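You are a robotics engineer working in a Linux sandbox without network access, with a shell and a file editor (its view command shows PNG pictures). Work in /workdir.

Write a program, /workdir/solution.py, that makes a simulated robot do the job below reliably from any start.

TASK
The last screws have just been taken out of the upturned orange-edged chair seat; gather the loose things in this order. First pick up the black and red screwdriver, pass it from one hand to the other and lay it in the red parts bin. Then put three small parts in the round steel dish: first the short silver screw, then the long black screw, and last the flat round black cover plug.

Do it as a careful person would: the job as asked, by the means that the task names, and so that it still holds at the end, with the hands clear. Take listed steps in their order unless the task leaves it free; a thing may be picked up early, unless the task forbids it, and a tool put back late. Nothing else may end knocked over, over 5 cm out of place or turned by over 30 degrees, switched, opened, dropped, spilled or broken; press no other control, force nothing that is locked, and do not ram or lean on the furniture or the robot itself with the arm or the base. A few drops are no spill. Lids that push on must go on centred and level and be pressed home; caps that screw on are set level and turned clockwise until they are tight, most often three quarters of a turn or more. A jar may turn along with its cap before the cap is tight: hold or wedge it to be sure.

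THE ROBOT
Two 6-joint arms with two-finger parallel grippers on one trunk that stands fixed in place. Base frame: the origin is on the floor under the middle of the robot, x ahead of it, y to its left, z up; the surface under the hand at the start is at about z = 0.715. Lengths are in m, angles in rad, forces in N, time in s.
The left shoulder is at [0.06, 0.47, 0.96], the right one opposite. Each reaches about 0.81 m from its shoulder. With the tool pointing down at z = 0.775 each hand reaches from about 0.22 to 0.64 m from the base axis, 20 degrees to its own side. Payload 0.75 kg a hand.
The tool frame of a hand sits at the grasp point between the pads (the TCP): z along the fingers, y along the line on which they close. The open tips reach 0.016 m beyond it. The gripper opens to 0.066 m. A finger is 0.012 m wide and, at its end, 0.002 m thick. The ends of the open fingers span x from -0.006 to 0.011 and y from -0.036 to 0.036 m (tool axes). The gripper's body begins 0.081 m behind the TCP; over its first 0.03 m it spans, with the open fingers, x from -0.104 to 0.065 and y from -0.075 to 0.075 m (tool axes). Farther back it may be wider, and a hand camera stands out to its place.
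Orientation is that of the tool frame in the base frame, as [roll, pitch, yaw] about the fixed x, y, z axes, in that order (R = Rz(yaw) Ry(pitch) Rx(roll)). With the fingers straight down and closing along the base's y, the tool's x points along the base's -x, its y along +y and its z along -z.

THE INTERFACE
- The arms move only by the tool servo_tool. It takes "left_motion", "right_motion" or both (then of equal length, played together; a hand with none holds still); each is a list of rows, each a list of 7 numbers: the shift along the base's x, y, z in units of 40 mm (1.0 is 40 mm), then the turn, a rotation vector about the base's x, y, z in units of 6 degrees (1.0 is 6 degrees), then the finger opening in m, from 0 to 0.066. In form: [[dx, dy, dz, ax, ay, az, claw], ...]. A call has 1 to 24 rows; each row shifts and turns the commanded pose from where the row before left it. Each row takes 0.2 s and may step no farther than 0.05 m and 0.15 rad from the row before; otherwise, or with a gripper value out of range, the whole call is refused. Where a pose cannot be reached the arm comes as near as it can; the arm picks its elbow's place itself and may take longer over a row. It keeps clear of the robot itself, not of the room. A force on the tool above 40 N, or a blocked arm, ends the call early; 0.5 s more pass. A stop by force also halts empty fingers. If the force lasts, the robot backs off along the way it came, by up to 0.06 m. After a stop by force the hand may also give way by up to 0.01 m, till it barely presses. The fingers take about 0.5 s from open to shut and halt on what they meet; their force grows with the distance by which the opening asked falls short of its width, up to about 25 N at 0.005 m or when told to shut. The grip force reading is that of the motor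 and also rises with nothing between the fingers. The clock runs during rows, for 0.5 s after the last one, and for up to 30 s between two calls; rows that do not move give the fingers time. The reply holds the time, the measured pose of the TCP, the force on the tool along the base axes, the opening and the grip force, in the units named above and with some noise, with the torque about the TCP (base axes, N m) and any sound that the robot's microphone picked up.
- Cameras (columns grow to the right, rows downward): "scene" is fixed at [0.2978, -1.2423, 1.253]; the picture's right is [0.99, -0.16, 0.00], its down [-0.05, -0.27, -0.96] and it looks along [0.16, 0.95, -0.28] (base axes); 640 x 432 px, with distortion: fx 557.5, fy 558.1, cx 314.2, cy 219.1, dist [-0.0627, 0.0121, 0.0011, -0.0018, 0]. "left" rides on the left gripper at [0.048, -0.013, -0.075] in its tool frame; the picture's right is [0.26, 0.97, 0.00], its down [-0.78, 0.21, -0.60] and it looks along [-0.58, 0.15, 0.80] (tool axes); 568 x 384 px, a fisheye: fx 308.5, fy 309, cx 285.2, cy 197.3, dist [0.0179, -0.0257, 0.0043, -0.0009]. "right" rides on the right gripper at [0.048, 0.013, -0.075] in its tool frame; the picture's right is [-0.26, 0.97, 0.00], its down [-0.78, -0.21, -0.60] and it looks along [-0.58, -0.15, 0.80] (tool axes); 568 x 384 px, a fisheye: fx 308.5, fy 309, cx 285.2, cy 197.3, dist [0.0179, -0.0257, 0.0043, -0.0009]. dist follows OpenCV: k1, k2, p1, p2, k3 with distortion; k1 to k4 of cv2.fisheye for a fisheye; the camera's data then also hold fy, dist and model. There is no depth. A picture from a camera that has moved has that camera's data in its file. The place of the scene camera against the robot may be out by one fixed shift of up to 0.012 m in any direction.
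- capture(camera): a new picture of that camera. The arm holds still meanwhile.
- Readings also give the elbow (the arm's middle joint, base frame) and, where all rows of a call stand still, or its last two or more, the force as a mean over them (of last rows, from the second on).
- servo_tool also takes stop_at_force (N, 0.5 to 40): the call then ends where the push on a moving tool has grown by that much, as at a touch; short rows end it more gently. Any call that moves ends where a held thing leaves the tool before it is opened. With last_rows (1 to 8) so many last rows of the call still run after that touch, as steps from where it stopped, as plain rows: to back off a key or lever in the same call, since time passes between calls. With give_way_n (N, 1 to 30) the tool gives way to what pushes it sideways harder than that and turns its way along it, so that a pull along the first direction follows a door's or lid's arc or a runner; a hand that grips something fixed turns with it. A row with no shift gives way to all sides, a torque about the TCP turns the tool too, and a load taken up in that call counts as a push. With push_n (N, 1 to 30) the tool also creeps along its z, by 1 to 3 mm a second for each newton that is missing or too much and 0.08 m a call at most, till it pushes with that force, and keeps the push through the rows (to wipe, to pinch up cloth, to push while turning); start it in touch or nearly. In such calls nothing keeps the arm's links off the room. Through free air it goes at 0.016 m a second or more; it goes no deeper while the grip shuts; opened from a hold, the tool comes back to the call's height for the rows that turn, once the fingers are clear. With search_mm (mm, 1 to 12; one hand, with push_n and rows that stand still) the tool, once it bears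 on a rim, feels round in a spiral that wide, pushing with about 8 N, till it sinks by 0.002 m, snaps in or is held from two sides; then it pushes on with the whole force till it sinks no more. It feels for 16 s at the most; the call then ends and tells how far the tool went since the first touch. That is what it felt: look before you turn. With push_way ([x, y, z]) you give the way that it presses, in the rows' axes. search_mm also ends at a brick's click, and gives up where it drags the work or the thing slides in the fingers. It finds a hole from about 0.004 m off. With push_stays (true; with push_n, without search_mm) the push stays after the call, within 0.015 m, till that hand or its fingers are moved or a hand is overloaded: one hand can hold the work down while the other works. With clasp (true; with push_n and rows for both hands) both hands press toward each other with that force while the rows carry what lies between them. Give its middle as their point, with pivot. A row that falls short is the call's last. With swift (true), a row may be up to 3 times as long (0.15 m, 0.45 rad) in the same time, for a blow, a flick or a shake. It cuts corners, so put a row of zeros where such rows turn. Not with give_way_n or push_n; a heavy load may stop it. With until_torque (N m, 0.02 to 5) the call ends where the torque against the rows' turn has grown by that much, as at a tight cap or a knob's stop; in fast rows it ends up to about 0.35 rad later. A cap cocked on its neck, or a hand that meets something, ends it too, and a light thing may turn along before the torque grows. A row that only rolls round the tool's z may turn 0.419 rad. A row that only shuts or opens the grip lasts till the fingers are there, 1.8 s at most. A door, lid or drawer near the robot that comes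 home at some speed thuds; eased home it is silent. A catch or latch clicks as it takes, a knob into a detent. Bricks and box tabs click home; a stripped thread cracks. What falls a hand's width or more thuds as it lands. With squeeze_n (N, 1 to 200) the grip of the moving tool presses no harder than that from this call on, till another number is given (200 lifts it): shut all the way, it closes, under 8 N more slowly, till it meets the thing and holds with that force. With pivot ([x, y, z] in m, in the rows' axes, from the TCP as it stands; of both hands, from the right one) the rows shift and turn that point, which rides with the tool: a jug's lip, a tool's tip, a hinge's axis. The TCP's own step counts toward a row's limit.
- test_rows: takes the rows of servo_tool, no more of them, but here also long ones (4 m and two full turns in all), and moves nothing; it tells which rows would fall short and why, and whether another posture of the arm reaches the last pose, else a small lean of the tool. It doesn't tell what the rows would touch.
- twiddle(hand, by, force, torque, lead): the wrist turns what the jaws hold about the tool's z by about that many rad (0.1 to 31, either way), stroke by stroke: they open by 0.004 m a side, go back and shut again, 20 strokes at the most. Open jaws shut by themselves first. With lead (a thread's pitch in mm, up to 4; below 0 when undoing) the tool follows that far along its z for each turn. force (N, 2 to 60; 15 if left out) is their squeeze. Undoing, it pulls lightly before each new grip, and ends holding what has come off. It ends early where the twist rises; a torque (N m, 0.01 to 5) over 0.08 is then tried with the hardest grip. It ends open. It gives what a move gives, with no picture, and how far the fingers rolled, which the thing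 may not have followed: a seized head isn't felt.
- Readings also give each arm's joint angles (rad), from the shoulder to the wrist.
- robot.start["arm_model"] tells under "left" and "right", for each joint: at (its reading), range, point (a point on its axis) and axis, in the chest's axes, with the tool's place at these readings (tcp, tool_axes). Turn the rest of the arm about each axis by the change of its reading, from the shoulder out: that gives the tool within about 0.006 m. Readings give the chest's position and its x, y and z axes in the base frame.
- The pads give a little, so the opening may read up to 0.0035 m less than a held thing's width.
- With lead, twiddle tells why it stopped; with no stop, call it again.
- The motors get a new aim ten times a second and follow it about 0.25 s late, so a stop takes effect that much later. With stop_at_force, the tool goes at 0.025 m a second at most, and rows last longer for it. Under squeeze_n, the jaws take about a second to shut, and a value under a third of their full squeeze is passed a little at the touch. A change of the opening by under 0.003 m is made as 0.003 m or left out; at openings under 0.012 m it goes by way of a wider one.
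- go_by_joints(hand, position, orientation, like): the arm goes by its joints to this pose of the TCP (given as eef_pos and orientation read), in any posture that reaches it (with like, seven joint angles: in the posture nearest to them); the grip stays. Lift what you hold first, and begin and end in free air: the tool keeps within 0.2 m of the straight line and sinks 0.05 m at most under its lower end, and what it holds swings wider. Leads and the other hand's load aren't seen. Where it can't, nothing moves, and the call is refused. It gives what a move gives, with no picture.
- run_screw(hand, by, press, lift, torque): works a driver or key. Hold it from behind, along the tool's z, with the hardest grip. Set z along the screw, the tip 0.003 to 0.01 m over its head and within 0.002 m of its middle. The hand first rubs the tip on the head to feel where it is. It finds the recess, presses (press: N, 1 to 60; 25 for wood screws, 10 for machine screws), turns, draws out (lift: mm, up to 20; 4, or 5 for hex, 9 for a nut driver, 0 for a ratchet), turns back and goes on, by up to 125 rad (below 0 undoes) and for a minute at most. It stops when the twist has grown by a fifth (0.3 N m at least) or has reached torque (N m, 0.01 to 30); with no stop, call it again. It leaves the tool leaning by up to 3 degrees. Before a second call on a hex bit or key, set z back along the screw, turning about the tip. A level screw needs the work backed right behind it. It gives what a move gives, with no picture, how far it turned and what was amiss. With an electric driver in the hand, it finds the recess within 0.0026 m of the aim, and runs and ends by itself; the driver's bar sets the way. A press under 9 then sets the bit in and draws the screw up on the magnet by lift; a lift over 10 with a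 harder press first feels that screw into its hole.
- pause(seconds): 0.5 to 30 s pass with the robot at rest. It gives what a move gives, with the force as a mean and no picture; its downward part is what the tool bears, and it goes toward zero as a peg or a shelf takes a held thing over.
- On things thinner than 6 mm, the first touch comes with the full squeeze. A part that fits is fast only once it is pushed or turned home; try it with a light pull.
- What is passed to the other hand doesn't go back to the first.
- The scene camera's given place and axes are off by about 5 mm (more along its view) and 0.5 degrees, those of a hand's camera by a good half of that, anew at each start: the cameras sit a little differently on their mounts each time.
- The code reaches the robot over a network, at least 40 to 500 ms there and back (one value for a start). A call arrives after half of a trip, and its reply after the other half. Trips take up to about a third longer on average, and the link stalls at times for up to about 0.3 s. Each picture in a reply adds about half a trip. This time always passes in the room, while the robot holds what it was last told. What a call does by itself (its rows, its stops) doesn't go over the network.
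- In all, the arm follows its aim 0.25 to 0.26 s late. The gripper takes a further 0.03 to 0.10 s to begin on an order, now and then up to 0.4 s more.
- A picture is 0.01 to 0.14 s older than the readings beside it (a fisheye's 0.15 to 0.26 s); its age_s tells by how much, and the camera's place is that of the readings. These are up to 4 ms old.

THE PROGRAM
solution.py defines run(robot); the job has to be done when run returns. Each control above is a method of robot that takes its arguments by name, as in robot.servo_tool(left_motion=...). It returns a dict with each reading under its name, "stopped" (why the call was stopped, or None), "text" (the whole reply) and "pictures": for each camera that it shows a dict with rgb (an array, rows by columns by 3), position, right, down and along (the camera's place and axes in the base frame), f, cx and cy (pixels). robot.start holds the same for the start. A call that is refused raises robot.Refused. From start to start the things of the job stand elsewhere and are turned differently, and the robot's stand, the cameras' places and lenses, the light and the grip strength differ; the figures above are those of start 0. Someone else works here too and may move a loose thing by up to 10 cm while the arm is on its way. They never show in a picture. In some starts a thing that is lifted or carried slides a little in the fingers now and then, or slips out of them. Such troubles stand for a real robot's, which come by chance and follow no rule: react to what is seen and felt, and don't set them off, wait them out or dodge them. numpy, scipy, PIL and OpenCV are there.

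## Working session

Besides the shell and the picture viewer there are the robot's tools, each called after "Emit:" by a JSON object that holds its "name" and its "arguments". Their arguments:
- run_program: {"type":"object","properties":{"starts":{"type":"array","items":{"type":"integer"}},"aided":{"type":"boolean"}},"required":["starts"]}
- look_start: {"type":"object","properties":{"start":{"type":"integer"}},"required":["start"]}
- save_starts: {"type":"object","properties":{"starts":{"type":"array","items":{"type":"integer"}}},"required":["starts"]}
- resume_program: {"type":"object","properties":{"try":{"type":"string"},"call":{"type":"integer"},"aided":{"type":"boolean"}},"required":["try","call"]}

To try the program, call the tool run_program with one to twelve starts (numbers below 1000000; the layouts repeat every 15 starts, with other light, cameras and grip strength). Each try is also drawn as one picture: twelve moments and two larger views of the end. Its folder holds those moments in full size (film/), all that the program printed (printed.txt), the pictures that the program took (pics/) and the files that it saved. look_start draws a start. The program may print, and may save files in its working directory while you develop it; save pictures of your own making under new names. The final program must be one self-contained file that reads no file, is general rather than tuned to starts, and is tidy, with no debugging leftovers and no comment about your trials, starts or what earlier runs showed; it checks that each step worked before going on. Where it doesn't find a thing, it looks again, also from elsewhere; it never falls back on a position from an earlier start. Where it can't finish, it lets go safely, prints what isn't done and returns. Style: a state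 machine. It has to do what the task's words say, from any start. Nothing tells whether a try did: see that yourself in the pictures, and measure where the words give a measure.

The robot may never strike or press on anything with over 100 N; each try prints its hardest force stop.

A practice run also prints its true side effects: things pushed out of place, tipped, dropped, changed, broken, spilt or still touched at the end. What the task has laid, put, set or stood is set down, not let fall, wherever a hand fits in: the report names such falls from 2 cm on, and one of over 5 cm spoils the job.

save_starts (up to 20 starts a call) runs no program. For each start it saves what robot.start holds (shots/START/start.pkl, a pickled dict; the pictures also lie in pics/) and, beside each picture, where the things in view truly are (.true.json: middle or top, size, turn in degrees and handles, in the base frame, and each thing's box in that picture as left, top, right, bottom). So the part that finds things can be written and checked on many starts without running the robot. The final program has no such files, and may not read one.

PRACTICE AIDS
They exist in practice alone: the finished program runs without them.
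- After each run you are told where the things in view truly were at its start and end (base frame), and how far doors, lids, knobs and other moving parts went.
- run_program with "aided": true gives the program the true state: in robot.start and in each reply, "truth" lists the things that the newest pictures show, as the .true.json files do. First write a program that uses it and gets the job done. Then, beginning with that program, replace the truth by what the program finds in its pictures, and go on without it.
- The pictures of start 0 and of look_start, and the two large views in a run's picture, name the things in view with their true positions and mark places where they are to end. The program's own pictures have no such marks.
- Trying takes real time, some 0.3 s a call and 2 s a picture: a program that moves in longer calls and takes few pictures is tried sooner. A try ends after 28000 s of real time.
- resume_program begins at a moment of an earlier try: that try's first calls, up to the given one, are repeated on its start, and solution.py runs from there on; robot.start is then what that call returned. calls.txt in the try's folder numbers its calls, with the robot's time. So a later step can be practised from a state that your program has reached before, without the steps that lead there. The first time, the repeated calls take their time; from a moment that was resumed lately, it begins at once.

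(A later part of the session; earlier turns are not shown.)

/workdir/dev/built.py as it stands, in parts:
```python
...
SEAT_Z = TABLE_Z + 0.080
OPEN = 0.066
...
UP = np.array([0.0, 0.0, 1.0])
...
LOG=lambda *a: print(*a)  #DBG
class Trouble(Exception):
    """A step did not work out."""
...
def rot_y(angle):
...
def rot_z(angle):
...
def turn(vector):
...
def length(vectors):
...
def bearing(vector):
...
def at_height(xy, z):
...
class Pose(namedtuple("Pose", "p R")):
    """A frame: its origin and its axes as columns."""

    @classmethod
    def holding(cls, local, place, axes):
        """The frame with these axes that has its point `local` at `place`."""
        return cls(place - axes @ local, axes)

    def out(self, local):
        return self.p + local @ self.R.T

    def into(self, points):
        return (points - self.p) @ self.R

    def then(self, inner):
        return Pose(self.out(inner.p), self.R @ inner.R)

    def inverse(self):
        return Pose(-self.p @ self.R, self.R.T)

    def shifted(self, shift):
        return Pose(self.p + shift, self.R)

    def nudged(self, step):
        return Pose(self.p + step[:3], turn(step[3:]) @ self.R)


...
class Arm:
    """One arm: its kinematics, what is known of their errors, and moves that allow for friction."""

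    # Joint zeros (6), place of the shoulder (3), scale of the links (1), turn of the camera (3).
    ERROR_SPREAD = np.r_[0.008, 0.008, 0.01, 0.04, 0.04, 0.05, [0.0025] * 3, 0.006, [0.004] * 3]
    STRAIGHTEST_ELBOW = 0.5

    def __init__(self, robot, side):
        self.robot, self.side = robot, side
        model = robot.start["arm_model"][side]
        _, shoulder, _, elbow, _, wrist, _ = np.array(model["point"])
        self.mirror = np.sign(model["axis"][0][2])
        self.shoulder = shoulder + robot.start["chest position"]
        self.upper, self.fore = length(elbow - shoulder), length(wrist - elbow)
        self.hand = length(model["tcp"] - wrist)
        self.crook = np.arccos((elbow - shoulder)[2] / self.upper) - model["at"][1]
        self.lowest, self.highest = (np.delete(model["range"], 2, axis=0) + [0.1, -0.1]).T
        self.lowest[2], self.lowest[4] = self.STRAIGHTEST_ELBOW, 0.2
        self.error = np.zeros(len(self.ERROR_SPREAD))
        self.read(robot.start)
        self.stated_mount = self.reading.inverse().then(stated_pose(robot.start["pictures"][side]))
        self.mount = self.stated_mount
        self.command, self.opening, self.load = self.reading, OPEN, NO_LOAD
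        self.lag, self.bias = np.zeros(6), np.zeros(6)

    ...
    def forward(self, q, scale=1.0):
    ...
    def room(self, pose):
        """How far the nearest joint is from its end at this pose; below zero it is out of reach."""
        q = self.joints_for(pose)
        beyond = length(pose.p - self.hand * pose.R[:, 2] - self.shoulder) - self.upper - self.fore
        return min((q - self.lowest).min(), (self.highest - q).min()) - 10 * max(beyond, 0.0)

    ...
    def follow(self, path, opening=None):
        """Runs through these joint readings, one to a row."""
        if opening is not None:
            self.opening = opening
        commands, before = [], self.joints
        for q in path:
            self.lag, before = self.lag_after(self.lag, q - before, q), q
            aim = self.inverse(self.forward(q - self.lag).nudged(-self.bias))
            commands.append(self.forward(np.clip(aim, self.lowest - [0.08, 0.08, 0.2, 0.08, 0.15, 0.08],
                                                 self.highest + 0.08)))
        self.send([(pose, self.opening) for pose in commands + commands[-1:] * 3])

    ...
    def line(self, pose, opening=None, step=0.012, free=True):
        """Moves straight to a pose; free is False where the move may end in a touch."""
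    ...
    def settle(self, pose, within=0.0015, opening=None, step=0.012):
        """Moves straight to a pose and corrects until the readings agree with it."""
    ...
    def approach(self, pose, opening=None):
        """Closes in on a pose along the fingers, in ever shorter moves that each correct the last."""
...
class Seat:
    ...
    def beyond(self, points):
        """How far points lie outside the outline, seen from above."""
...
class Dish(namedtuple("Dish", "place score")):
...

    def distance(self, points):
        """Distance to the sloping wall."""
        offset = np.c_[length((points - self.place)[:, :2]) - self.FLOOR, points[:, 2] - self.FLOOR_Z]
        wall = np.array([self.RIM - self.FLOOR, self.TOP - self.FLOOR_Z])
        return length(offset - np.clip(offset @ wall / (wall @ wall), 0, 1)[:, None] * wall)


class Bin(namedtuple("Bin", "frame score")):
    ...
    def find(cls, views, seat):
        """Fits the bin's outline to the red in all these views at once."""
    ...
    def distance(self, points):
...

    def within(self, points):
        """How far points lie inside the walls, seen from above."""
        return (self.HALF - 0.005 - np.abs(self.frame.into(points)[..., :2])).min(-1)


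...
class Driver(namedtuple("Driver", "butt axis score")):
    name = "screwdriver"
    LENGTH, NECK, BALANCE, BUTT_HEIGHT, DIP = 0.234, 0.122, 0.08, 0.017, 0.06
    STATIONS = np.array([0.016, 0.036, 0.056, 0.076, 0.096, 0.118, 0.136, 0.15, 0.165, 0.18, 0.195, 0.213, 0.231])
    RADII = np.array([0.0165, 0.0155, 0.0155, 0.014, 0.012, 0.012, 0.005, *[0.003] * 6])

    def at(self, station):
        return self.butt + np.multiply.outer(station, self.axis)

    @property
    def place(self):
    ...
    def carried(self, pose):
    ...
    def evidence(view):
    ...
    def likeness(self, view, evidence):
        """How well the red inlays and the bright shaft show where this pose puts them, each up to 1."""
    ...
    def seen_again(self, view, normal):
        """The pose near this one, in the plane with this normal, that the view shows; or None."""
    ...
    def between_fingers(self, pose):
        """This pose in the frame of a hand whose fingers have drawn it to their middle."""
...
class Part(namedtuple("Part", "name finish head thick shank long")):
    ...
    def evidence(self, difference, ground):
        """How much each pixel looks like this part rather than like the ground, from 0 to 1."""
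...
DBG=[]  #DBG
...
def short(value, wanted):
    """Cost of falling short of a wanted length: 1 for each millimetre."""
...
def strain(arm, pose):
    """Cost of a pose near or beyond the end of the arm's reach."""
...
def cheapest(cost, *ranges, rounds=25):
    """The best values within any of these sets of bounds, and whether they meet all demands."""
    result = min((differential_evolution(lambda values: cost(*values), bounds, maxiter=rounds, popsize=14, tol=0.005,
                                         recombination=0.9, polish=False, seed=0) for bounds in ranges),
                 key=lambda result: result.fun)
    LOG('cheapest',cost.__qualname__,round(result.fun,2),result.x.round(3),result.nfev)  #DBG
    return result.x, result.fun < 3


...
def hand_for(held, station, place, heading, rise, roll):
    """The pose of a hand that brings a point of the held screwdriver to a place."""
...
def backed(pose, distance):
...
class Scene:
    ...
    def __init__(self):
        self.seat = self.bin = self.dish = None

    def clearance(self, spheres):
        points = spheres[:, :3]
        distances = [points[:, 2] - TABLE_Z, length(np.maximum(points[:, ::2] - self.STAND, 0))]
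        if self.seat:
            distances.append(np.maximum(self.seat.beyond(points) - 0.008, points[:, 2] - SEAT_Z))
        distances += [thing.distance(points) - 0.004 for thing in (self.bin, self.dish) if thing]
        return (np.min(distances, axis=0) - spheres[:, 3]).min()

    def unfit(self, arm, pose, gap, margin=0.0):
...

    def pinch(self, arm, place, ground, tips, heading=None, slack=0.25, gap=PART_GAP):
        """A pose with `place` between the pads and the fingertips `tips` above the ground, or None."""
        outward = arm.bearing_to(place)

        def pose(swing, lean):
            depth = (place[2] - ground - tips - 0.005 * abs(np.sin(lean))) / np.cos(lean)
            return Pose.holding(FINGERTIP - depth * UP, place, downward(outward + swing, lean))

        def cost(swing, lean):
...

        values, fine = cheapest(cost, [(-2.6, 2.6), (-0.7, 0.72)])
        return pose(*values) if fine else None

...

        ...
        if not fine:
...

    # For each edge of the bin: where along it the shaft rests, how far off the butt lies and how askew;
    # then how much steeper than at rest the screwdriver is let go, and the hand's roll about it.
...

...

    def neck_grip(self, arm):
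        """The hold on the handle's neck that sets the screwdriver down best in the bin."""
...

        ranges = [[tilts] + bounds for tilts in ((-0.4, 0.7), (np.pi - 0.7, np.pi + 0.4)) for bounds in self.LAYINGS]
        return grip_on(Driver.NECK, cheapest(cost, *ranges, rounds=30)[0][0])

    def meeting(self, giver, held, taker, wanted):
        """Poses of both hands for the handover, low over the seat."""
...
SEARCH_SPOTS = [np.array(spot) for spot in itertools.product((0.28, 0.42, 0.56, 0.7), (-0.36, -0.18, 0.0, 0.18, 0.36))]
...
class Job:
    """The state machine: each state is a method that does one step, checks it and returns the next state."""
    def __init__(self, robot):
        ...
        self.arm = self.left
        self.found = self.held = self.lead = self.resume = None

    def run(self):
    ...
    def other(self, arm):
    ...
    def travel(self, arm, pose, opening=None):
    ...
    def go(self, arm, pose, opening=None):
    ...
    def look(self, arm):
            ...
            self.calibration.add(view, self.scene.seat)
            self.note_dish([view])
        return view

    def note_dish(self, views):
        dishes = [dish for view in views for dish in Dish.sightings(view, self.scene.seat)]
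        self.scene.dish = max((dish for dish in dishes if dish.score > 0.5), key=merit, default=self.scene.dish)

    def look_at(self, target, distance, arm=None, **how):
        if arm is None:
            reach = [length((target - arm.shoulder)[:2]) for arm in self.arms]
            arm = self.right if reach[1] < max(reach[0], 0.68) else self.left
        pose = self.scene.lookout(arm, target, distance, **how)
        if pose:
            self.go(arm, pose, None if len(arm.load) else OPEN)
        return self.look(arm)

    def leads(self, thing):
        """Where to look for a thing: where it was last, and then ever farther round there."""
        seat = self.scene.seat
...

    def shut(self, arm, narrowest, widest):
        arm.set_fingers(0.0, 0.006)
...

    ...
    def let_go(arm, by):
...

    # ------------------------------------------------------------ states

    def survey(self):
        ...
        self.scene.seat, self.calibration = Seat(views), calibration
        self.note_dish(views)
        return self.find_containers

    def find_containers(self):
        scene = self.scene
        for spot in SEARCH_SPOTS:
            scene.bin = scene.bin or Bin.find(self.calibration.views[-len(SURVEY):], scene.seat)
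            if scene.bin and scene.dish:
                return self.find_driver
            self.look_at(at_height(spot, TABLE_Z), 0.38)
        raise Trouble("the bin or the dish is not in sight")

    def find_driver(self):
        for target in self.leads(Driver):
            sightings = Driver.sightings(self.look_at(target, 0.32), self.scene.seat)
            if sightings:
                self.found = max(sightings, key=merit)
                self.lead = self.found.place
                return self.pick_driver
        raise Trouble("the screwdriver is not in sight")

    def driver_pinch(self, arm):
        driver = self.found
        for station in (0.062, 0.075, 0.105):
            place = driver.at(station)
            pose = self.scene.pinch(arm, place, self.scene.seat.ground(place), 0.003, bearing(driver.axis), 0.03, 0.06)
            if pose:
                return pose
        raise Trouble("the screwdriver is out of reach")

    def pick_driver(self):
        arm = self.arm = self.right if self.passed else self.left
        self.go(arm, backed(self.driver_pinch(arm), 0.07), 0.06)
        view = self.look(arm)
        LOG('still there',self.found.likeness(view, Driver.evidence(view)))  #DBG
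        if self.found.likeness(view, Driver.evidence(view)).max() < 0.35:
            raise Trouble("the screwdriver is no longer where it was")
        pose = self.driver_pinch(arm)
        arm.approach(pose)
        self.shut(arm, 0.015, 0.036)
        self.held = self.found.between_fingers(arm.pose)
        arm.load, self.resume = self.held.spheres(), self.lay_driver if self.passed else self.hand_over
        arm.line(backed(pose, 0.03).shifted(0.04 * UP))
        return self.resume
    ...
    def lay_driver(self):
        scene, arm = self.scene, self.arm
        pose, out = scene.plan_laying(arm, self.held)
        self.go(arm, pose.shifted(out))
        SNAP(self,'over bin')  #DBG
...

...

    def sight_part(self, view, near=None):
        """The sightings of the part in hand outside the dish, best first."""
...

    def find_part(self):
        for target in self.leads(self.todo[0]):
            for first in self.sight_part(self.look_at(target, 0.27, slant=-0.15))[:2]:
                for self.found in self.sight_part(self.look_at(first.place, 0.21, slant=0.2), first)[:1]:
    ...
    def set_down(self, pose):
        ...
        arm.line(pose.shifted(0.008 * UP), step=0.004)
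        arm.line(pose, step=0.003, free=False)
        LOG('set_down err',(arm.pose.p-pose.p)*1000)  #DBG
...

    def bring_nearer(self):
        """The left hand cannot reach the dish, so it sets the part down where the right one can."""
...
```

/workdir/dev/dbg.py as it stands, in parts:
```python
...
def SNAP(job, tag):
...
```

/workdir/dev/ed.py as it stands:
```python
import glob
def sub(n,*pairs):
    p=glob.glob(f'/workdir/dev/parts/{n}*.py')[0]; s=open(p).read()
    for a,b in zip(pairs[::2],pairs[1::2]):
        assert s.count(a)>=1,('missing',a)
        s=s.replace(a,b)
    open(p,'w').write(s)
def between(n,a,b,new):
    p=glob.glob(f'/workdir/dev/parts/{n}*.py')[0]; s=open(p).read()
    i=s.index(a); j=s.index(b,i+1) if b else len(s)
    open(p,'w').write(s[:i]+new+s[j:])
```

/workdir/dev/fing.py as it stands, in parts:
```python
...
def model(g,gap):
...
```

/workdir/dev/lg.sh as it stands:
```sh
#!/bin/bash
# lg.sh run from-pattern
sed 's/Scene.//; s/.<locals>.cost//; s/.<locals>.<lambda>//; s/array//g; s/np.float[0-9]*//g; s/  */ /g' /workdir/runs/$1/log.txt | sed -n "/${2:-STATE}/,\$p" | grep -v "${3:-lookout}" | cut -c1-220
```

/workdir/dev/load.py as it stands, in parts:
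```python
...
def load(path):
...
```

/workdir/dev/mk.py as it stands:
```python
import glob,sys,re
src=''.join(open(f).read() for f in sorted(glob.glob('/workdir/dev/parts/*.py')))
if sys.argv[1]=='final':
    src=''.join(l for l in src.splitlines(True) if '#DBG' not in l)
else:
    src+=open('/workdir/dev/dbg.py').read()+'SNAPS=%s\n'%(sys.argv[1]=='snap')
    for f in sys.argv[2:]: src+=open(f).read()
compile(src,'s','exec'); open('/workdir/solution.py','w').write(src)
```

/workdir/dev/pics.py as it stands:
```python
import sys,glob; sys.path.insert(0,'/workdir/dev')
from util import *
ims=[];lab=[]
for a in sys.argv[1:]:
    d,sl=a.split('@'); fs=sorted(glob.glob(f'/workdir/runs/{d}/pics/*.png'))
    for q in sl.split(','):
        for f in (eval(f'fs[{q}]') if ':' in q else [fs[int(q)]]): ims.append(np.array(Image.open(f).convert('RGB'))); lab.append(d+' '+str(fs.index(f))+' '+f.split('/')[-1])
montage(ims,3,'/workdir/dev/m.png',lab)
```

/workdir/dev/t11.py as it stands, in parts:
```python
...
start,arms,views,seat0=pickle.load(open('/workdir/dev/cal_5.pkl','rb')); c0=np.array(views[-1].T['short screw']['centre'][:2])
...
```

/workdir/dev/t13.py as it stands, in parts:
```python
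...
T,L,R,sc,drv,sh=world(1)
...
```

```bash
cd /workdir/dev && python - <<'EOF'
import pickle
d=pickle.load(open('/workdir/shots/1/start.pkl','rb')); print(d['arm_model']['right']['range'])
from ed import *
sub('10','''        self.lowest, self.highest = (np.delete(model["range"], 2, axis=0) + [0.1, -0.1]).T
        self.lowest[2], self.lowest[4] = self.STRAIGHTEST_ELBOW, 0.2
''','''        self.lowest, self.highest = (np.delete(model["range"], 2, axis=0) + [0.02, -0.02]).T
        self.lowest[2], self.lowest[4] = self.STRAIGHTEST
''','''    STRAIGHTEST_ELBOW = 0.5
''','''    # How straight the elbow and the wrist may get, and how far plans keep from each joint's two ends.
    STRAIGHTEST = 0.3, 0.05
    SPARE = np.array([(0.08, 0.08, 0.15, 0.08, 0.15, 0.08), (0.08, 0.02, 0.08, 0.08, 0.08, 0.08)])
''','min((q - self.lowest).min(), (self.highest - q).min())','([q - self.lowest, self.highest - q] - self.SPARE).min()',
'''np.clip(aim, self.lowest - [0.08, 0.08, 0.2, 0.08, 0.15, 0.08],
                                                 self.highest + 0.08)''','np.clip(aim, self.lowest, self.highest)')
EOF
grep -n "lowest\|highest" parts/*; export OMP_NUM_THREADS=1; python t13.py '(0.122,0.126)'
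cat > x3.py <<'EOF'
def run(robot):
    job=Job(robot); R=job.right
    for q1,q2 in ((1.1,0.6),(1.15,0.6),(1.18,0.6),(1.2,0.6),(1.21,0.6),(1.15,0.45),(1.15,0.35),(1.15,0.3)):
        p=R.forward(np.array([0.4,q1,q2,-0.4,0.5,-2.4]))
        r=robot.test_rows(right_motion=[[*((p.p-R.reading.p)/0.04),*(np.degrees(Rotation.from_matrix(p.R@R.reading.R.T).as_rotvec())/6),0.05]])
        print(q1,q2,r['text'][:200])
EOF
python mk.py snap x3.py
```

```text
[[-3.05433, 3.05433], [-1.81514, 1.22173], [0.0, 0.0], [0.03491, 3.10669], [-3.05433, 3.05433], [-1.8326, 2.19911], [-3.05433, 3.05433]]
parts/10_arm.py:28:        self.lowest, self.highest = (np.delete(model["range"], 2, axis=0) + [0.02, -0.02]).T
parts/10_arm.py:29:        self.lowest[2], self.lowest[4] = self.STRAIGHTEST
parts/10_arm.py:76:        return ([q - self.lowest, self.highest - q] - self.SPARE).min() - 10 * max(beyond, 0.0)
parts/10_arm.py:104:            commands.append(self.forward(np.clip(aim, self.lowest, self.highest)))
parts/40_things.py:6:    """The parameters near `start` with the highest score."""
    0 2.05 [ 0.274  2.036  0.005  0.065 -0.043  0.388  0.184] 4116
      fall 0.013 rest 1.03 room [np.float64(0.012), np.float64(0.094), np.float64(0.212)] clear [np.float64(0.001), np.float64(0.0005), np.float64(0.0174)] lean 1.15 [0.2529 1.1695 0.7451 1.2238 0.2732 1.8419]
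    0 4.91 [ 2.908  2.089  0.026  0.096 -0.062  0.4    0.126] 6860
      fall 0.020 rest 0.84 room [np.float64(0.061), np.float64(0.133), np.float64(0.0)] clear [np.float64(-0.0011), np.float64(0.003), np.float64(0.0212)] lean 1.01 [ 0.3145  1.1019  0.8024  0.519   0.2615 -0.5374]
    0 2.0 [ 0.286  2.04   0.033  0.066  0.036  0.399 -0.279] 3822
      fall 0.013 rest 1.03 room [np.float64(0.028), np.float64(0.109), np.float64(0.226)] clear [np.float64(0.001), np.float64(0.0044), np.float64(0.0165)] lean 1.14 [ 0.4238  1.1534  0.7625 -1.2319  0.2877 -1.8405]
    0 3.95 [ 2.947  2.077  0.031  0.102 -0.026  0.4    0.11 ] 6958
      fall 0.021 rest 0.82 room [np.float64(0.053), np.float64(0.138), np.float64(0.0)] clear [np.float64(-0.0), np.float64(0.0049), np.float64(0.0229)] lean 1.02 [ 0.314   1.0879  0.8273  0.6153  0.2535 -0.6446]
```

Emit:
{"name": "run_program", "arguments": {"starts": [1], "aided": true}}

```text
start 1: the program ran to its end; ended at 1 s after 8 calls; force stops 0; side effects: none; picture: runs/012_start1/film.png
truly, at the start (base frame, m): cross-head screwdriver middle [0.616, 0.259, 0.808], turned -172.0 degrees; parts bin middle [0.767, -0.244, 0.777], turned 22.0 degrees; short screw middle [0.45, 0.191, 0.802], turned -90.0 degrees; parts dish middle [0.299, -0.155, 0.727], turned 31.0 degrees; long screw middle [0.469, 0.071, 0.8], turned -90.0 degrees; cover plug middle [0.25, 0.011, 0.719], turned 92.0 degrees; front left wheel pair middle [0.4, 1.018, 0.964], turned to 0.0 degrees (shut 0.0, open 360.0); castor middle [0.423, 1.034, 0.965], turned -70.0 degrees; washer middle [0.35, -0.259, 0.716], turned -90.0 degrees; front right castor hole middle [0.637, 1.003, 0.981], turned to 0.0 degrees (shut 0.0, open 360.0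); castor middle [0.343, 1.125, 0.965], turned -120.0 degrees; front right wheel pair middle [0.316, 1.132, 0.964], turned to 0.0 degrees (shut 0.0, open 360.0)
truly, at the end (base frame, m): cross-head screwdriver middle [0.616, 0.259, 0.808], turned -172.0 degrees; parts bin middle [0.767, -0.244, 0.777], turned 22.0 degrees; short screw middle [0.45, 0.191, 0.802], turned -90.0 degrees; parts dish middle [0.299, -0.155, 0.727], turned 31.0 degrees; long screw middle [0.469, 0.071, 0.8], turned -90.0 degrees; cover plug middle [0.25, 0.011, 0.719], turned 92.0 degrees; front left wheel pair middle [0.4, 1.018, 0.964], turned to 0.0 degrees (shut 0.0, open 360.0); castor middle [0.423, 1.034, 0.965], turned -70.0 degrees; washer middle [0.35, -0.259, 0.716], turned -90.0 degrees; front right castor hole middle [0.637, 1.003, 0.981], turned to 0.0 degrees (shut 0.0, open 360.0); castor middle [0.343, 1.125, 0.965], turned -120.0 degrees; front right wheel pair middle [0.316, 1.132, 0.964], turned to 0.0 degrees (shut 0.0, open 360.0)
truly, parts that move: front left wheel pair turns from 0 (shut) to 360 (open) degrees: 0 at the start, 0 to 0 on the way, 0 at the end; front right castor hole turns from 0 (shut) to 360 (open) degrees: 0 at the start, 0 to 0 on the way, 0 at the end; front right wheel pair turns from 0 (shut) to 360 (open) degrees: 0 at the start, 0 to 0 on the way, 0 at the end
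1.1 0.6 every row is in reach
1.15 0.6 every row is in reach
1.18 0.6 every row is in reach
1.2 0.6 every row is in reach
1.21 0.6 every row is in reach
1.15 0.45 every row is in reach
1.15 0.35 every row is in reach
1.15 0.3 every row is in reach
```

```bash
cd /workdir/dev && python - <<'EOF'
from ed import *
between('50',"    # For each edge of the bin","    def neck_grip",'''    def resting(self, arm, held, ground, taker, avoid):
        """A pose near the present one that lays the screwdriver on the ground, handy for the taker."""
        now = held.carried(arm.pose).at(Driver.STATIONS)

        def pose(x, y, heading, roll):
            return hand_for(held, 0.0, Driver.lying(x, y, heading, ground + 0.003).butt, heading, -Driver.DIP, roll)

        def cost(*values):
            hand = pose(*values)
            spheres = held.carried(hand).spheres()
            points = spheres[:, :3]
            inside = -self.seat.beyond(points).max() if ground == SEAT_Z else np.inf
            return (3 * length(points - now).max() + 3 * values[3] ** 2
                    + 0.02 * short(0.62, length((points[2] - taker.shoulder)[:2]))
                    + 0.05 * short(inside, 0.07) + short(self.clearance(spheres + [0, 0, 0.03, 0]), 0.02)
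                    + 0.1 * short(cdist(np.vstack(np.linspace(now, points, 6)), avoid).min(initial=1), 0.04)
                    + self.unfit(arm, hand, 0.05) + strain(arm, backed(hand, 0.05)))

        values, fine = cheapest(cost, [(0.3, 0.7), (-0.4, 0.4), (-1, 2 * np.pi), (-0.3, 0.3)], rounds=50)
        if not fine:
            raise Trouble("there is no room to put the screwdriver down")
        return pose(*values)

    # For each edge of the bin: where along it the shaft rests, how far off the butt lies and how askew;
    # then how much steeper and higher than at rest the screwdriver is let go, and the hand's roll about it.
    LAYINGS = [[(edge, edge + 0.1), (-along, along), runs, (-0.3, 0.3), (0.02, 0.4), (0.0, 0.02), (-1.2, 1.2)]
               for edge, along, runs in [(0, 0.05, (0.18, 0.196)), (1, 0.05, (0.13, 0.156)),
                                         (2, 0.085, (0.075, 0.12)), (3, 0.085, (0.075, 0.12))]]

    def laying(self, held, edge, along, run, skew, steeper, higher, roll):
        """The screwdriver at rest with its butt on the bin's floor, and the hand's poses over and in the bin."""
        facing, inner, top = Bin.EDGES[int(edge)]
        frame = Pose(at_height(self.bin.place, Bin.FLOOR_Z + Driver.RADII[0]), self.bin.frame.R @ rot_z(facing))
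        butt = frame.out([inner, along, 0.0] - run * rot_z(skew)[:, 0])
        heading, rise = bearing(frame.R[:, 0]) + skew, np.arctan2(top - Driver.RADII[0], run)
        hand = hand_for(held, Driver.STATIONS[0], butt + higher * UP, heading, rise + steeper, roll)
        axis = (rot_z(heading) @ rot_y(-rise))[:, 0]
        return Driver(butt - Driver.STATIONS[0] * axis, axis, 0.0), hand.shifted(0.35 * (frame.p - butt) + 0.14 * UP), hand

    def laying_cost(self, arm, held, *values):
        rest, over, hand = self.laying(held, *values)
        _, along, run, skew, _, _, roll = values
        driver = held.carried(hand)
        fall, overhang = driver.place[2] - rest.place[2], 0.218 - run / length(rest.axis[:2])
        return (25 * fall + 0.05 * short(0.014, fall) + 0.9 * rest.axis[2] + 5 * overhang - 0.7
                + 0.7 * skew ** 2 + 7 * along ** 2 + 0.1 * roll ** 2 + 0.1 * short(0.97, driver.axis[2])
                + 0.3 * short((self.bin.distance(driver.at(Driver.STATIONS)) - Driver.RADII)[:6].min(), 0.008)
                + self.unfit(arm, hand, 0.036, 0.001) + self.unfit(arm, backed(hand, 0.04), 0.036)
                + self.unfit(arm, hand.shifted(0.3 * (over.p - hand.p)), 0.036) + strain(arm, over))

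    def plan_laying(self, arm, held):
        values, fine = cheapest(lambda *values: self.laying_cost(arm, held, *values), *self.LAYINGS, rounds=45)
        return self.laying(held, *values) if fine else None

''')
sub('50','''    result = min((differential_evolution(lambda values: cost(*values), bounds, maxiter=rounds, popsize=14, tol=0.005,
                                         recombination=0.9, polish=False, seed=0) for bounds in ranges),
                 key=lambda result: result.fun)
''','''    def search(bounds, count):
        return differential_evolution(lambda values: cost(*values), bounds, maxiter=count, popsize=14, atol=0.004,
                                      tol=0, recombination=0.9, polish=False, seed=0)

    if len(ranges) > 2:
        ranges = sorted(ranges, key=lambda bounds: search(bounds, rounds // 4).fun)[:2]
    result = min((search(bounds, rounds) for bounds in ranges), key=lambda result: result.fun)
''','*self.LAYINGS, rounds=45','*self.LAYINGS, rounds=72','cheapest(cost, *ranges, rounds=30)','cheapest(cost, *ranges, rounds=72)',
'''        self.seat = self.bin = self.dish = None
''','''        self.seat = self.bin = self.dish = self.laid = None
''','for thing in (self.bin, self.dish) if thing','for thing in (self.bin, self.dish, self.laid) if thing',
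'heading=None, slack=0.25, gap=PART_GAP):','heading=None, slack=0.25, gap=PART_GAP, steepest=0.72):','(-0.7, 0.72)]','(-steepest, steepest)]')
sub('40','''    @classmethod
    def lying(''','''    def distance(self, points):
        return (cdist(points, self.at(self.STATIONS)) - self.RADII).min(1)

    @classmethod
    def lying(''','LENGTH, NECK, BALANCE, BUTT_HEIGHT, DIP = 0.234, 0.122,','LENGTH, BELLY, NECK, BALANCE, BUTT_HEIGHT, DIP = 0.234, 0.045, 0.122,')

between('60','    def note_dish','    def look_at','''    def note_dish(self, views):
        """Takes the dish's place from these views, and tells whether they show it."""
        dishes = [dish for view in views for dish in Dish.sightings(view, self.scene.seat)]
        LOG('dish',dishes[-2:])  #DBG
        self.scene.dish = max(dishes, key=merit, default=self.scene.dish)
        return bool(dishes)

    def note_bin(self, views):
        found = Bin.find(views, self.scene.seat)
        LOG('bin',found and (found.place,np.degrees(bearing(found.frame.R[:,0])),found.score))  #DBG
        if found and not (self.scene.bin and found.agrees_with(self.scene.bin)):
            self.scene.bin = found
        return bool(found)

''')
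sub('60','''            self.note_dish([view])
        return view''','''        return view''','''        self.found = self.held = self.lead = self.resume = None
''','''        self.leads = {}
        self.found = self.held = self.origin = self.resume = None
''','''        self.note_dish(views)
        return self.find_containers
''','''        self.note_dish(views)
        self.note_bin(views)
        for thing in self.todo:
            sightings = [found for view in views for found in thing.sightings(view, self.scene.seat)]
            if sightings:
                self.leads[thing] = max(sightings, key=merit).place
        return self.find_containers
''')
between('60','    def leads(','    def shut','''    def spots_round(self, place):
        """Where to look for a thing: where it was last, if anywhere, and then ever farther round there."""
        spots = SEARCH_SPOTS
        if place is not None:
            spots = [place] + sorted(spots, key=lambda spot: length(spot - place[:2]))
        return [at_height(spot, self.scene.seat.ground(spot)) for spot in spots]

    def seek_bin(self):
        if not any(self.note_bin([self.look_at(spot + 0.06 * UP, 0.33, self.right)])
                   for spot in self.spots_round(self.scene.bin and self.scene.bin.place)):
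            raise Trouble("the bin is not in sight")

    def seek_dish(self):
        if not any(self.note_dish([self.look_at(spot, 0.27, self.right)])
                   for spot in self.spots_round(self.scene.dish and self.scene.dish.place)):
            raise Trouble("the dish is not in sight")

''')
between('60','    def find_containers','    def sight_part','''    def find_containers(self):
        if not self.scene.dish:
            self.seek_dish()
        if not self.scene.bin:
            self.seek_bin()
        return self.find_driver

    def find_driver(self):
        for spot in self.spots_round(self.leads.get(Driver)):
            sightings = Driver.sightings(self.look_at(spot, 0.32), self.scene.seat)
            if sightings:
                self.found = max(sightings, key=merit)
                self.leads[Driver] = self.found.place
                return self.pick_driver
        raise Trouble("the screwdriver is not in sight")

    def driver_pinch(self, arm, station, steepest):
        place, ground = self.found.at(station), self.scene.seat.ground(self.found.at(Driver.BALANCE))
        return self.scene.pinch(arm, place, ground, 0.0025, bearing(self.found.axis), 0.03, 0.06, steepest)

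    def grip_driver(self, arm, pose, narrowest):
        self.arm = arm
        self.go(arm, backed(pose, 0.07), 0.06)
        view = self.look(arm)
        LOG('still there',self.found.likeness(view, Driver.evidence(view)))  #DBG
        if self.found.likeness(view, Driver.evidence(view)).max() < 0.35:
            raise Trouble("the screwdriver is no longer where it was")
        arm.approach(pose)
        self.shut(arm, narrowest, 0.036)
        self.held = self.found.between_fingers(arm.pose)

    def pick_driver(self):
        """The left hand takes the handle by its belly, which leaves the neck for the right one."""
        arm = self.right if self.passed else self.left
        pose = self.driver_pinch(arm, Driver.NECK if self.passed else Driver.BELLY, 0.53)
        if not pose:
            return self.draw_driver
        self.grip_driver(arm, pose, 0.015)
        arm.load, self.resume = self.held.spheres(), self.lay_driver if self.passed else self.hand_over
        arm.line(backed(pose, 0.02).shifted(0.03 * UP))
        return self.resume

    def part_places(self):
        return np.reshape([place for thing, place in self.leads.items() if thing is not Driver], (-1, 3))

    def draw_driver(self):
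        """Slides a screwdriver that lies too far off for a good hold nearer to the hand."""
        arms = [self.right] if self.passed else self.arms
        for station, arm in itertools.product((Driver.NECK, 0.025, 0.17, 0.21), arms):
            pose = self.driver_pinch(arm, station, 0.85)
            if pose:
                self.grip_driver(arm, pose, 0.001)
                ground = self.scene.seat.ground(self.found.at(Driver.BALANCE))
                goal = self.scene.resting(arm, self.held, ground, arms[0], self.part_places())
                arm.line(pose.shifted(0.008 * UP), free=False)
                arm.line(goal.shifted(0.005 * UP), free=False)
                self.leads[Driver] = self.held.carried(goal).place
                self.release_at(arm, goal, 0.025)
                return self.find_driver
        raise Trouble("the screwdriver is out of reach")

    def hand_over(self):
        scene, giver, taker = self.scene, self.left, self.right
        wanted = scene.neck_grip(taker)
        give, take = scene.meeting(giver, self.held, taker, wanted)
        self.go(giver, give)
        giver.settle(give, 0.005)
        self.travel(taker, Pose(take.out(np.array([0.03, 0.0, -0.11])), take.R), OPEN)
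        driver = self.held.carried(giver.pose).seen_again(self.look(taker), giver.pose.R[:, 1])
        if not driver:
            raise Trouble("the right camera does not see the screwdriver in the left hand")
        axes = turn(np.cross(take.R @ wanted.axis, driver.axis)) @ take.R
        taker.approach(Pose.holding(wanted.at(Driver.NECK), driver.at(Driver.NECK), axes), scene.NECK_GAP)
        SNAP(self,'pre-take')  #DBG
        self.shut(taker, 0.015, 0.036)
        self.held = driver.between_fingers(taker.pose)
        self.arm, self.passed, self.resume, taker.load = taker, True, self.lay_driver, self.held.spheres()
        self.let_go(giver, 0.04)
        giver.line(backed(giver.pose, 0.07))
        SNAP(self,'taken')  #DBG
        return self.lay_driver

    def lay_driver(self):
        scene, arm = self.scene, self.arm
        self.seek_bin()
        plan = scene.plan_laying(arm, self.held)
        if not plan:
            raise Trouble("the hand cannot get the screwdriver down into the bin")
        (rest, over, pose), planned_for = plan, scene.bin
        self.go(arm, over)
        arm.line(over)
        self.note_bin([self.look(arm)])
        if scene.bin is not planned_for:
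            raise Trouble("the bin is no longer where it was")
        arm.line(pose.shifted(0.25 * (over.p - pose.p)))
        self.leads[Driver] = rest.place
        LOG('rest',rest.place,np.degrees([bearing(rest.axis),np.arcsin(rest.axis[2])]))  #DBG
        self.release_at(arm, pose, 0.016, 0.09)
        scene.laid = rest
        return self.check_driver

    def check_driver(self):
        view = self.look_at(self.scene.bin.place + 0.06 * UP, 0.3, self.right)
        SNAP(self,'laid')  #DBG
        return self.next_thing()

    def next_thing(self):
        self.todo.pop(0)
        return self.find_part if self.todo else self.finish

''')
sub('60','''    # ------------------------------------------------------------ states
''','''    def release_at(self, arm, pose, by, retreat=0.06):
        arm.line(pose, step=0.004, free=False)
        LOG('release err',(arm.pose.p-pose.p)*1000)  #DBG
        SNAP(self,'pre-release')  #DBG
        self.let_go(arm, by)
        arm.line(backed(arm.pose, retreat))

    # ------------------------------------------------------------ states
''','''        for target in self.leads(self.todo[0]):
            for first in self.sight_part(self.look_at(target,''','''        for spot in self.spots_round(self.leads.get(self.todo[0])):
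            for first in self.sight_part(self.look_at(spot,''','self.lead = self.found.place','self.leads[self.todo[0]] = self.found.place','''        self.look(arm)
        pose = scene.dish_pose''','''        self.note_dish([self.look(arm)])
        pose = scene.dish_pose''','''        scene, arm = self.scene, self.arm
        pose = scene.dish_pose''','''        scene, arm = self.scene, self.arm
        self.seek_dish()
        pose = scene.dish_pose''')
between('60','        arm.line(pose, step=0.003, free=False)','    def bring_nearer','''        self.leads[self.todo[0]] = pose.out(self.held[0])
        self.release_at(arm, pose, 0.014)

''')
between('40','    def within(','\n\n# ---','''    def agrees_with(self, other):
        corners = self.CORNERS[-1]
        return length(self.frame.out(corners) - other.frame.out(corners)).max() < 0.014
''')
EOF
python mk.py snap
```

```text
(no output)
```

Emit:
{"name": "run_program", "arguments": {"starts": [9,1], "aided": true}}

```text
start 9: the program ran to its end; ended at 90 s after 35 calls; force stops 1, the hardest at 40 N; side effects: screwdriver is still touched; picture: runs/013_start9/film.png
truly, at the start (base frame, m): cross-head screwdriver middle [0.616, 0.071, 0.808], turned -172.0 degrees; parts bin middle [0.603, -0.369, 0.777], turned 163.0 degrees; short screw middle [0.45, 0.003, 0.802], turned -90.0 degrees; parts dish middle [0.4, -0.338, 0.727], turned -59.0 degrees; long screw middle [0.469, -0.117, 0.8], turned -90.0 degrees; cover plug middle [0.284, -0.248, 0.719], turned 73.0 degrees; front left wheel pair middle [0.4, 0.918, 0.964], turned to 0.0 degrees (shut 0.0, open 360.0); castor middle [0.423, 0.934, 0.965], turned -70.0 degrees; front right castor hole middle [0.637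, 0.903, 0.981], turned to 0.0 degrees (shut 0.0, open 360.0)
truly, at the end (base frame, m): cross-head screwdriver middle [0.61, 0.072, 0.814], turned -171.0 degrees; parts bin middle [0.603, -0.369, 0.777], turned 163.0 degrees; short screw middle [0.45, 0.003, 0.802], turned -90.0 degrees; parts dish middle [0.4, -0.338, 0.727], turned -59.0 degrees; long screw middle [0.469, -0.117, 0.8], turned -90.0 degrees; cover plug middle [0.284, -0.248, 0.719], turned 73.0 degrees; chair seat middle [0.634, 0.013, 0.763], turned -90.0 degrees; front left plate hole middle [0.498, 0.081, 0.787], slid to -0.0 (shut 0.0, open 0.0); back left armrest hole middle [0.572, 0.175, 0.787], slid to -0.0 (shut 0.0, open 0.0); washer middle [0.35, -0.447, 0.716], turned -90.0 degrees; seat plate middle [0.645, -0.635, 0.746], turned -90.0 degrees
truly, parts that move: front left wheel pair turns from 0 (shut) to 360 (open) degrees: 0 at the start, 0 to 0 on the way, 0 at the end; front right castor hole turns from 0 (shut) to 360 (open) degrees: 0 at the start, 0 to 0 on the way, 0 at the end; front left plate hole slides from 0 (shut) to 0 (open) mm: -0 at the start, -0 to -0 on the way, -0 at the end; front left armrest hole slides from 0 (shut) to 0 (open) mm: -0 at the start, -0 to -0 on the way, -0 at the end; front right plate hole slides from 0 (shut) to 0 (open) mm: -0 at the start, -0 to -0 on the way, -0 at the end; front right armrest hole slides from 0 (shut) to 0 (open) mm: -0 at the start, -0 to -0 on the way, -0 at the end; tilt tension knob turns from 0 (shut) to 720 (open) degrees: 0 at the start, 0 to 0 on the way, 0 at the end; back left armrest hole slides from 0 (shut) to 0 (open) mm: -0 at the start, -0 to -0 on the way, -0 at the end
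draw_driver: the left arm stopped short (stopped in row 3 (left hand): the force on the tool passed its limit at 40 N (the readings are from after the stop); the commanded pose is now the measured one)

start 1: the program ran to its end; ended at 190 s after 55 calls; force stops 0; side effects: screwdriver is still touched; picture: runs/013_start1/film.png
truly, at the start (base frame, m): cross-head screwdriver middle [0.616, 0.259, 0.808], turned -172.0 degrees; parts bin middle [0.767, -0.244, 0.777], turned 22.0 degrees; short screw middle [0.45, 0.191, 0.802], turned -90.0 degrees; parts dish middle [0.299, -0.155, 0.727], turned 31.0 degrees; long screw middle [0.469, 0.071, 0.8], turned -90.0 degrees; cover plug middle [0.25, 0.011, 0.719], turned 92.0 degrees; front left wheel pair middle [0.4, 1.018, 0.964], turned to 0.0 degrees (shut 0.0, open 360.0); castor middle [0.423, 1.034, 0.965], turned -70.0 degrees; washer middle [0.35, -0.259, 0.716], turned -90.0 degrees; front right castor hole middle [0.637, 1.003, 0.981], turned to 0.0 degrees (shut 0.0, open 360.0); castor middle [0.343, 1.125, 0.965], turned -120.0 degrees; front right wheel pair middle [0.316, 1.132, 0.964], turned to 0.0 degrees (shut 0.0, open 360.0)
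truly, at the end (base frame, m): cross-head screwdriver middle [0.782, -0.215, 0.975], turned 29.0 degrees; parts bin middle [0.767, -0.244, 0.777], turned 22.0 degrees; short screw middle [0.45, 0.191, 0.802], turned -90.0 degrees; parts dish middle [0.299, -0.155, 0.727], turned 31.0 degrees; long screw middle [0.469, 0.071, 0.8], turned -90.0 degrees; cover plug middle [0.25, 0.011, 0.719], turned 92.0 degrees; back left armrest hole middle [0.572, 0.363, 0.787], slid to -0.0 (shut 0.0, open 0.0); tilt tension knob middle [0.697, -0.535, 0.764], turned to 0.0 degrees (shut 0.0, open 720.0); back right plate hole middle [0.718, 0.133, 0.787], slid to -0.0 (shut 0.0, open 0.0); seat plate middle [0.645, -0.535, 0.746], turned -90.0 degrees
truly, parts that move: front left wheel pair turns from 0 (shut) to 360 (open) degrees: 0 at the start, 0 to 0 on the way, 0 at the end; front right castor hole turns from 0 (shut) to 360 (open) degrees: 0 at the start, 0 to 0 on the way, 0 at the end; front right wheel pair turns from 0 (shut) to 360 (open) degrees: 0 at the start, 0 to 0 on the way, 0 at the end; tilt tension knob turns from 0 (shut) to 720 (open) degrees: 0 at the start, 0 to 0 on the way, 0 at the end; front right plate hole slides from 0 (shut) to 0 (open) mm: -0 at the start, -0 to -0 on the way, -0 at the end; front left armrest hole slides from 0 (shut) to 0 (open) mm: -0 at the start, -0 to -0 on the way, -0 at the end; front right armrest hole slides from 0 (shut) to 0 (open) mm: -0 at the start, -0 to -0 on the way, -0 at the end; front left plate hole slides from 0 (shut) to 0 (open) mm: -0 at the start, -0 to -0 on the way, -0 at the end
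lay_driver: the bin is no longer where it was
```

```bash
cd /workdir/dev && ./lg.sh 013_start9 dish; ./lg.sh 013_start1 dish; python pics.py 013_start1@-6:; cat > calls.py <<'EOF'
import pickle,sys,numpy as np
np.set_printoptions(precision=3,suppress=True,linewidth=200)
d=pickle.load(open(f'/workdir/runs/{sys.argv[1]}/dump.pkl','rb'))
for n,side,kw,r in eval("d['calls'][%s]"%sys.argv[2]):
    print(n,side[0],len(kw[side+'_motion']),r[side+'_eef_pos'],r[side+'_contact_force'],np.delete(r[side+'_joint angles'],2),r[side+'_finger_gap'])
EOF
python calls.py 013_start9 :
```

```text
[24 40] dish [Dish(place=([ 0.3953, -0.3318, 0.717 ]), score=0.5761788487434387), Dish(place=([ 0.3966, -0.3371, 0.717 ]), score=0.9050185084342957)]
[24 40] bin (([ 0.604 , -0.3714, 0.715 ]), (163.54462843879247), (0.8553459119496856))
[24 40] STATE find_containers
[24 40] STATE find_driver
[27 70] STATE pick_driver
[27 70] cheapest pinch 102.31 [0.113 0.53 ] 728
[27 70] STATE draw_driver
[27 70] cheapest pinch 0.66 [0.738 0.617] 616
[29 77] still there [0.4746 0.7244]
[30 79] approach 0.03 [-1.5 2.1 -2.5]
[31 81] approach 0.01 [-0. -0.7 -0.3]
[32 83] approach 0.0 [-0.4 1. -0.2]
[33 87] gap left 0.0241
[33 87] cheapest resting 0.36 [ 0.573 0.131 3.581 -0.014] 1568
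[35 90] !! stopped in row 3 (left hand): the force on the tool passed its limit at 40 N (the readings are from after the stop); the commanded pose is now the measured one ["left joints allow a turn about the tool's z of:
[35 90] STATE recover
[35 90] END cpu 26 [([ 13.6, 3.4, -0.3, -39.9, 9.5, 3.9, -0.9, -0.4, 0.3, 0.6, -1.2, -0.5, -1.1]), ([ 8. , 3.7, -5.9, -23.1, 27.9, -18.5, 0.9, 0.4, -0.5, 1.6, -0.4, 1.3, -0.9])]
[24 42] dish [Dish(place=([ 0.2941, -0.1569, 0.717 ]), score=0.5887196063995361), Dish(place=([ 0.294 , -0.1594, 0.717 ]), score=0.6920198202133179)]
[24 42] bin (([ 0.767 , -0.2502, 0.715 ]), (21.23289649274673), (0.8487696514012304))
[24 42] STATE find_containers
[24 42] STATE find_driver
[27 72] STATE pick_driver
[27 72] cheapest pinch 0.31 [0.419 0.442] 364
[29 77] still there [0.5022 0. ]
[30 79] approach 0.03 [-3.5 -1.9 -3.3]
[31 81] approach 0.01 [ 2.4 1.4 -0.9]
[32 83] approach 0.0 [-1.7 0.4 1.5]
[33 84] approach + [-1.7 0.6 -1.5]
[34 86] approach + [ 0.9 -0.5 -0.3]
[35 89] gap left 0.0304
[36 91] STATE hand_over
[36 91] cheapest neck_grip 1.59 [ 0.167 2.041 0.031 0.075 0.113 0.335 0. -0.337] 8176
[36 91] cheapest meeting 0.71 [ 0.485 0.074 0.861 3.066 0.004 -0.117 -2.03 ] 4508
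[40 133] seen_again [-2.2018 4.2894 11.1222] [0.7916 0.4834]
[41 137] approach 0.03 [-1.2 1.3 -1.8]
[42 139] approach 0.01 [ 0. -0.5 -1.6]
[43 141] approach 0.0 [-0.9 0.3 0.2]
[44 141] SNAP pre-take tcp [0.5631 0.0697 0.8643] gap 0.0304 true [([0.493, 0.074, 0.866], 178.0, 51, [0.841, 0.89])] believed (([0.4889, 0.0706, 0.8612]), 176, 0)
[45 144] gap right 0.0217
[48 150] SNAP taken tcp [0.4866 0.072 0.8666] gap 0.0217 true [([0.493, 0.075, 0.865], 178.0, 51, [0.84, 0.89])] believed (([0.4912, 0.0745, 0.8653]), 176, 0)
[48 150] STATE lay_driver
[51 160] bin (([ 0.7657, -0.2472, 0.715 ]), (21.81122829538792), (0.781180262831639))
[51 160] cheapest plan_laying 1.59 [ 2.098 0.032 0.076 0.059 0.345 0. -0.286] 7154
[55 190] bin (([ 0.6788, -0.1472, 0.715 ]), (44.88674073631135), (0.6738820848761037))
[55 190] STATE recover
[55 190] END cpu 89 [([ -10.4, -1.3, -0.9, 56.5, 16.8, -104.1, -0. , 2.2, -0.3, 1.7, 1.2, -0.5, -0.1]), ([-11. , 1.2, 2. , 12.3, 35.8, -35.3, 0. , -2.2, 1.4, -0.5, -0.2, -0.3, 0.5])]
1 l 9 [0.3416, 0.4697, 0.999] [14.4, 0.5, 3.9] [ 0.003 -0.229  2.025 -0.003  1.351  0.002] 0.0659
2 r 10 [0.3583, -0.4198, 1.0226] [2.4, 1.2, 6.7] [ 0.162 -0.07   1.785  0.007  1.59   0.002] 0.0659
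4 l 9 [0.3767, 0.3325, 1.0243] [-14.3, 5.6, -6.8] [0.387 0.086 1.597 0.038 1.649 0.236] 0.0659
6 l 11 [0.5234, 0.2521, 0.9777] [-25.3, 12.3, -8.3] [0.421 0.651 0.873 0.049 1.703 0.588] 0.0659
8 l 11 [0.4991, 0.0967, 0.9596] [-21.5, 21.0, -7.4] [ 0.714  0.747  0.766 -0.024  1.482  0.195] 0.0659
10 l 12 [0.3619, 0.081, 0.957] [16.6, -20.0, 1.8] [ 0.915  0.504  1.19  -0.01   1.459  0.951] 0.0659
12 l 20 [0.3575, 0.218, 0.9412] [12.8, -10.7, 0.1] [ 0.649  0.075  1.899  0.122  1.012 -0.532] 0.0659
14 l 15 [0.34, 0.4684, 1.0021] [11.8, -0.9, 0.7] [ 0.007 -0.243  2.028 -0.002  1.353  0.003] 0.0659
15 r 13 [0.5194, -0.3314, 0.9949] [-24.0, -7.1, -6.8] [0.278 0.588 0.934 0.038 1.801 0.239] 0.0659
17 r 12 [0.4994, -0.1402, 0.9774] [-22.1, -17.1, -7.3] [ 0.637  0.723  0.742  0.021  1.637 -0.26 ] 0.0659
19 r 11 [0.4225, 0.0199, 0.9596] [-3.6, -6.4, 2.0] [ 0.979  0.737  0.82  -0.143  1.265  0.398] 0.0659
21 r 9 [0.2995, 0.0007, 0.941] [11.9, 23.0, 0.0] [ 1.103  0.646  1.002 -0.007  1.491  0.625] 0.0659
23 r 13 [0.2981, -0.1778, 0.9599] [9.6, 13.0, -0.6] [ 0.911  0.276  1.566 -0.045  1.56  -0.223] 0.0659
25 r 16 [0.3437, -0.4712, 1.0028] [13.3, 1.3, 4.1] [-0.024 -0.244  2.026  0.03   1.333 -0.005] 0.0659
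26 l 19 [0.5421, 0.1454, 1.0103] [-24.4, 16.3, -10.2] [0.578 0.681 0.73  0.045 1.48  0.037] 0.0659
28 l 16 [0.5658, 0.0667, 0.873] [4.3, -4.3, 5.4] [ 0.808  0.929  0.822 -0.522  1.056  1.117] 0.0601
30 l 7 [0.5888, 0.0724, 0.8358] [-23.2, 21.7, 2.2] [ 0.773  1.042  0.724 -0.518  1.026  1.093] 0.0601
31 l 7 [0.6019, 0.0707, 0.8219] [-25.5, 24.6, 2.2] [ 0.757  1.129  0.599 -0.497  1.047  1.065] 0.0601
32 l 6 [0.6073, 0.073, 0.8139] [-21.1, 17.9, 3.1] [ 0.749  1.164  0.555 -0.49   1.051  1.038] 0.0601
33 l 14 [0.6083, 0.0721, 0.813] [-20.4, 18.0, 2.9] [ 0.747  1.166  0.553 -0.489  1.044  1.045] 0.0241
34 l 4 [0.6107, 0.0704, 0.8263] [-14.3, 14.4, -4.8] [ 0.747  1.162  0.52  -0.485  1.068  1.037] 0.0241
35 l 11 [0.6017, 0.0729, 0.8196] [-25.4, 24.0, 0.6] [ 0.757  1.127  0.609 -0.504  1.044  1.103] 0.0241
```

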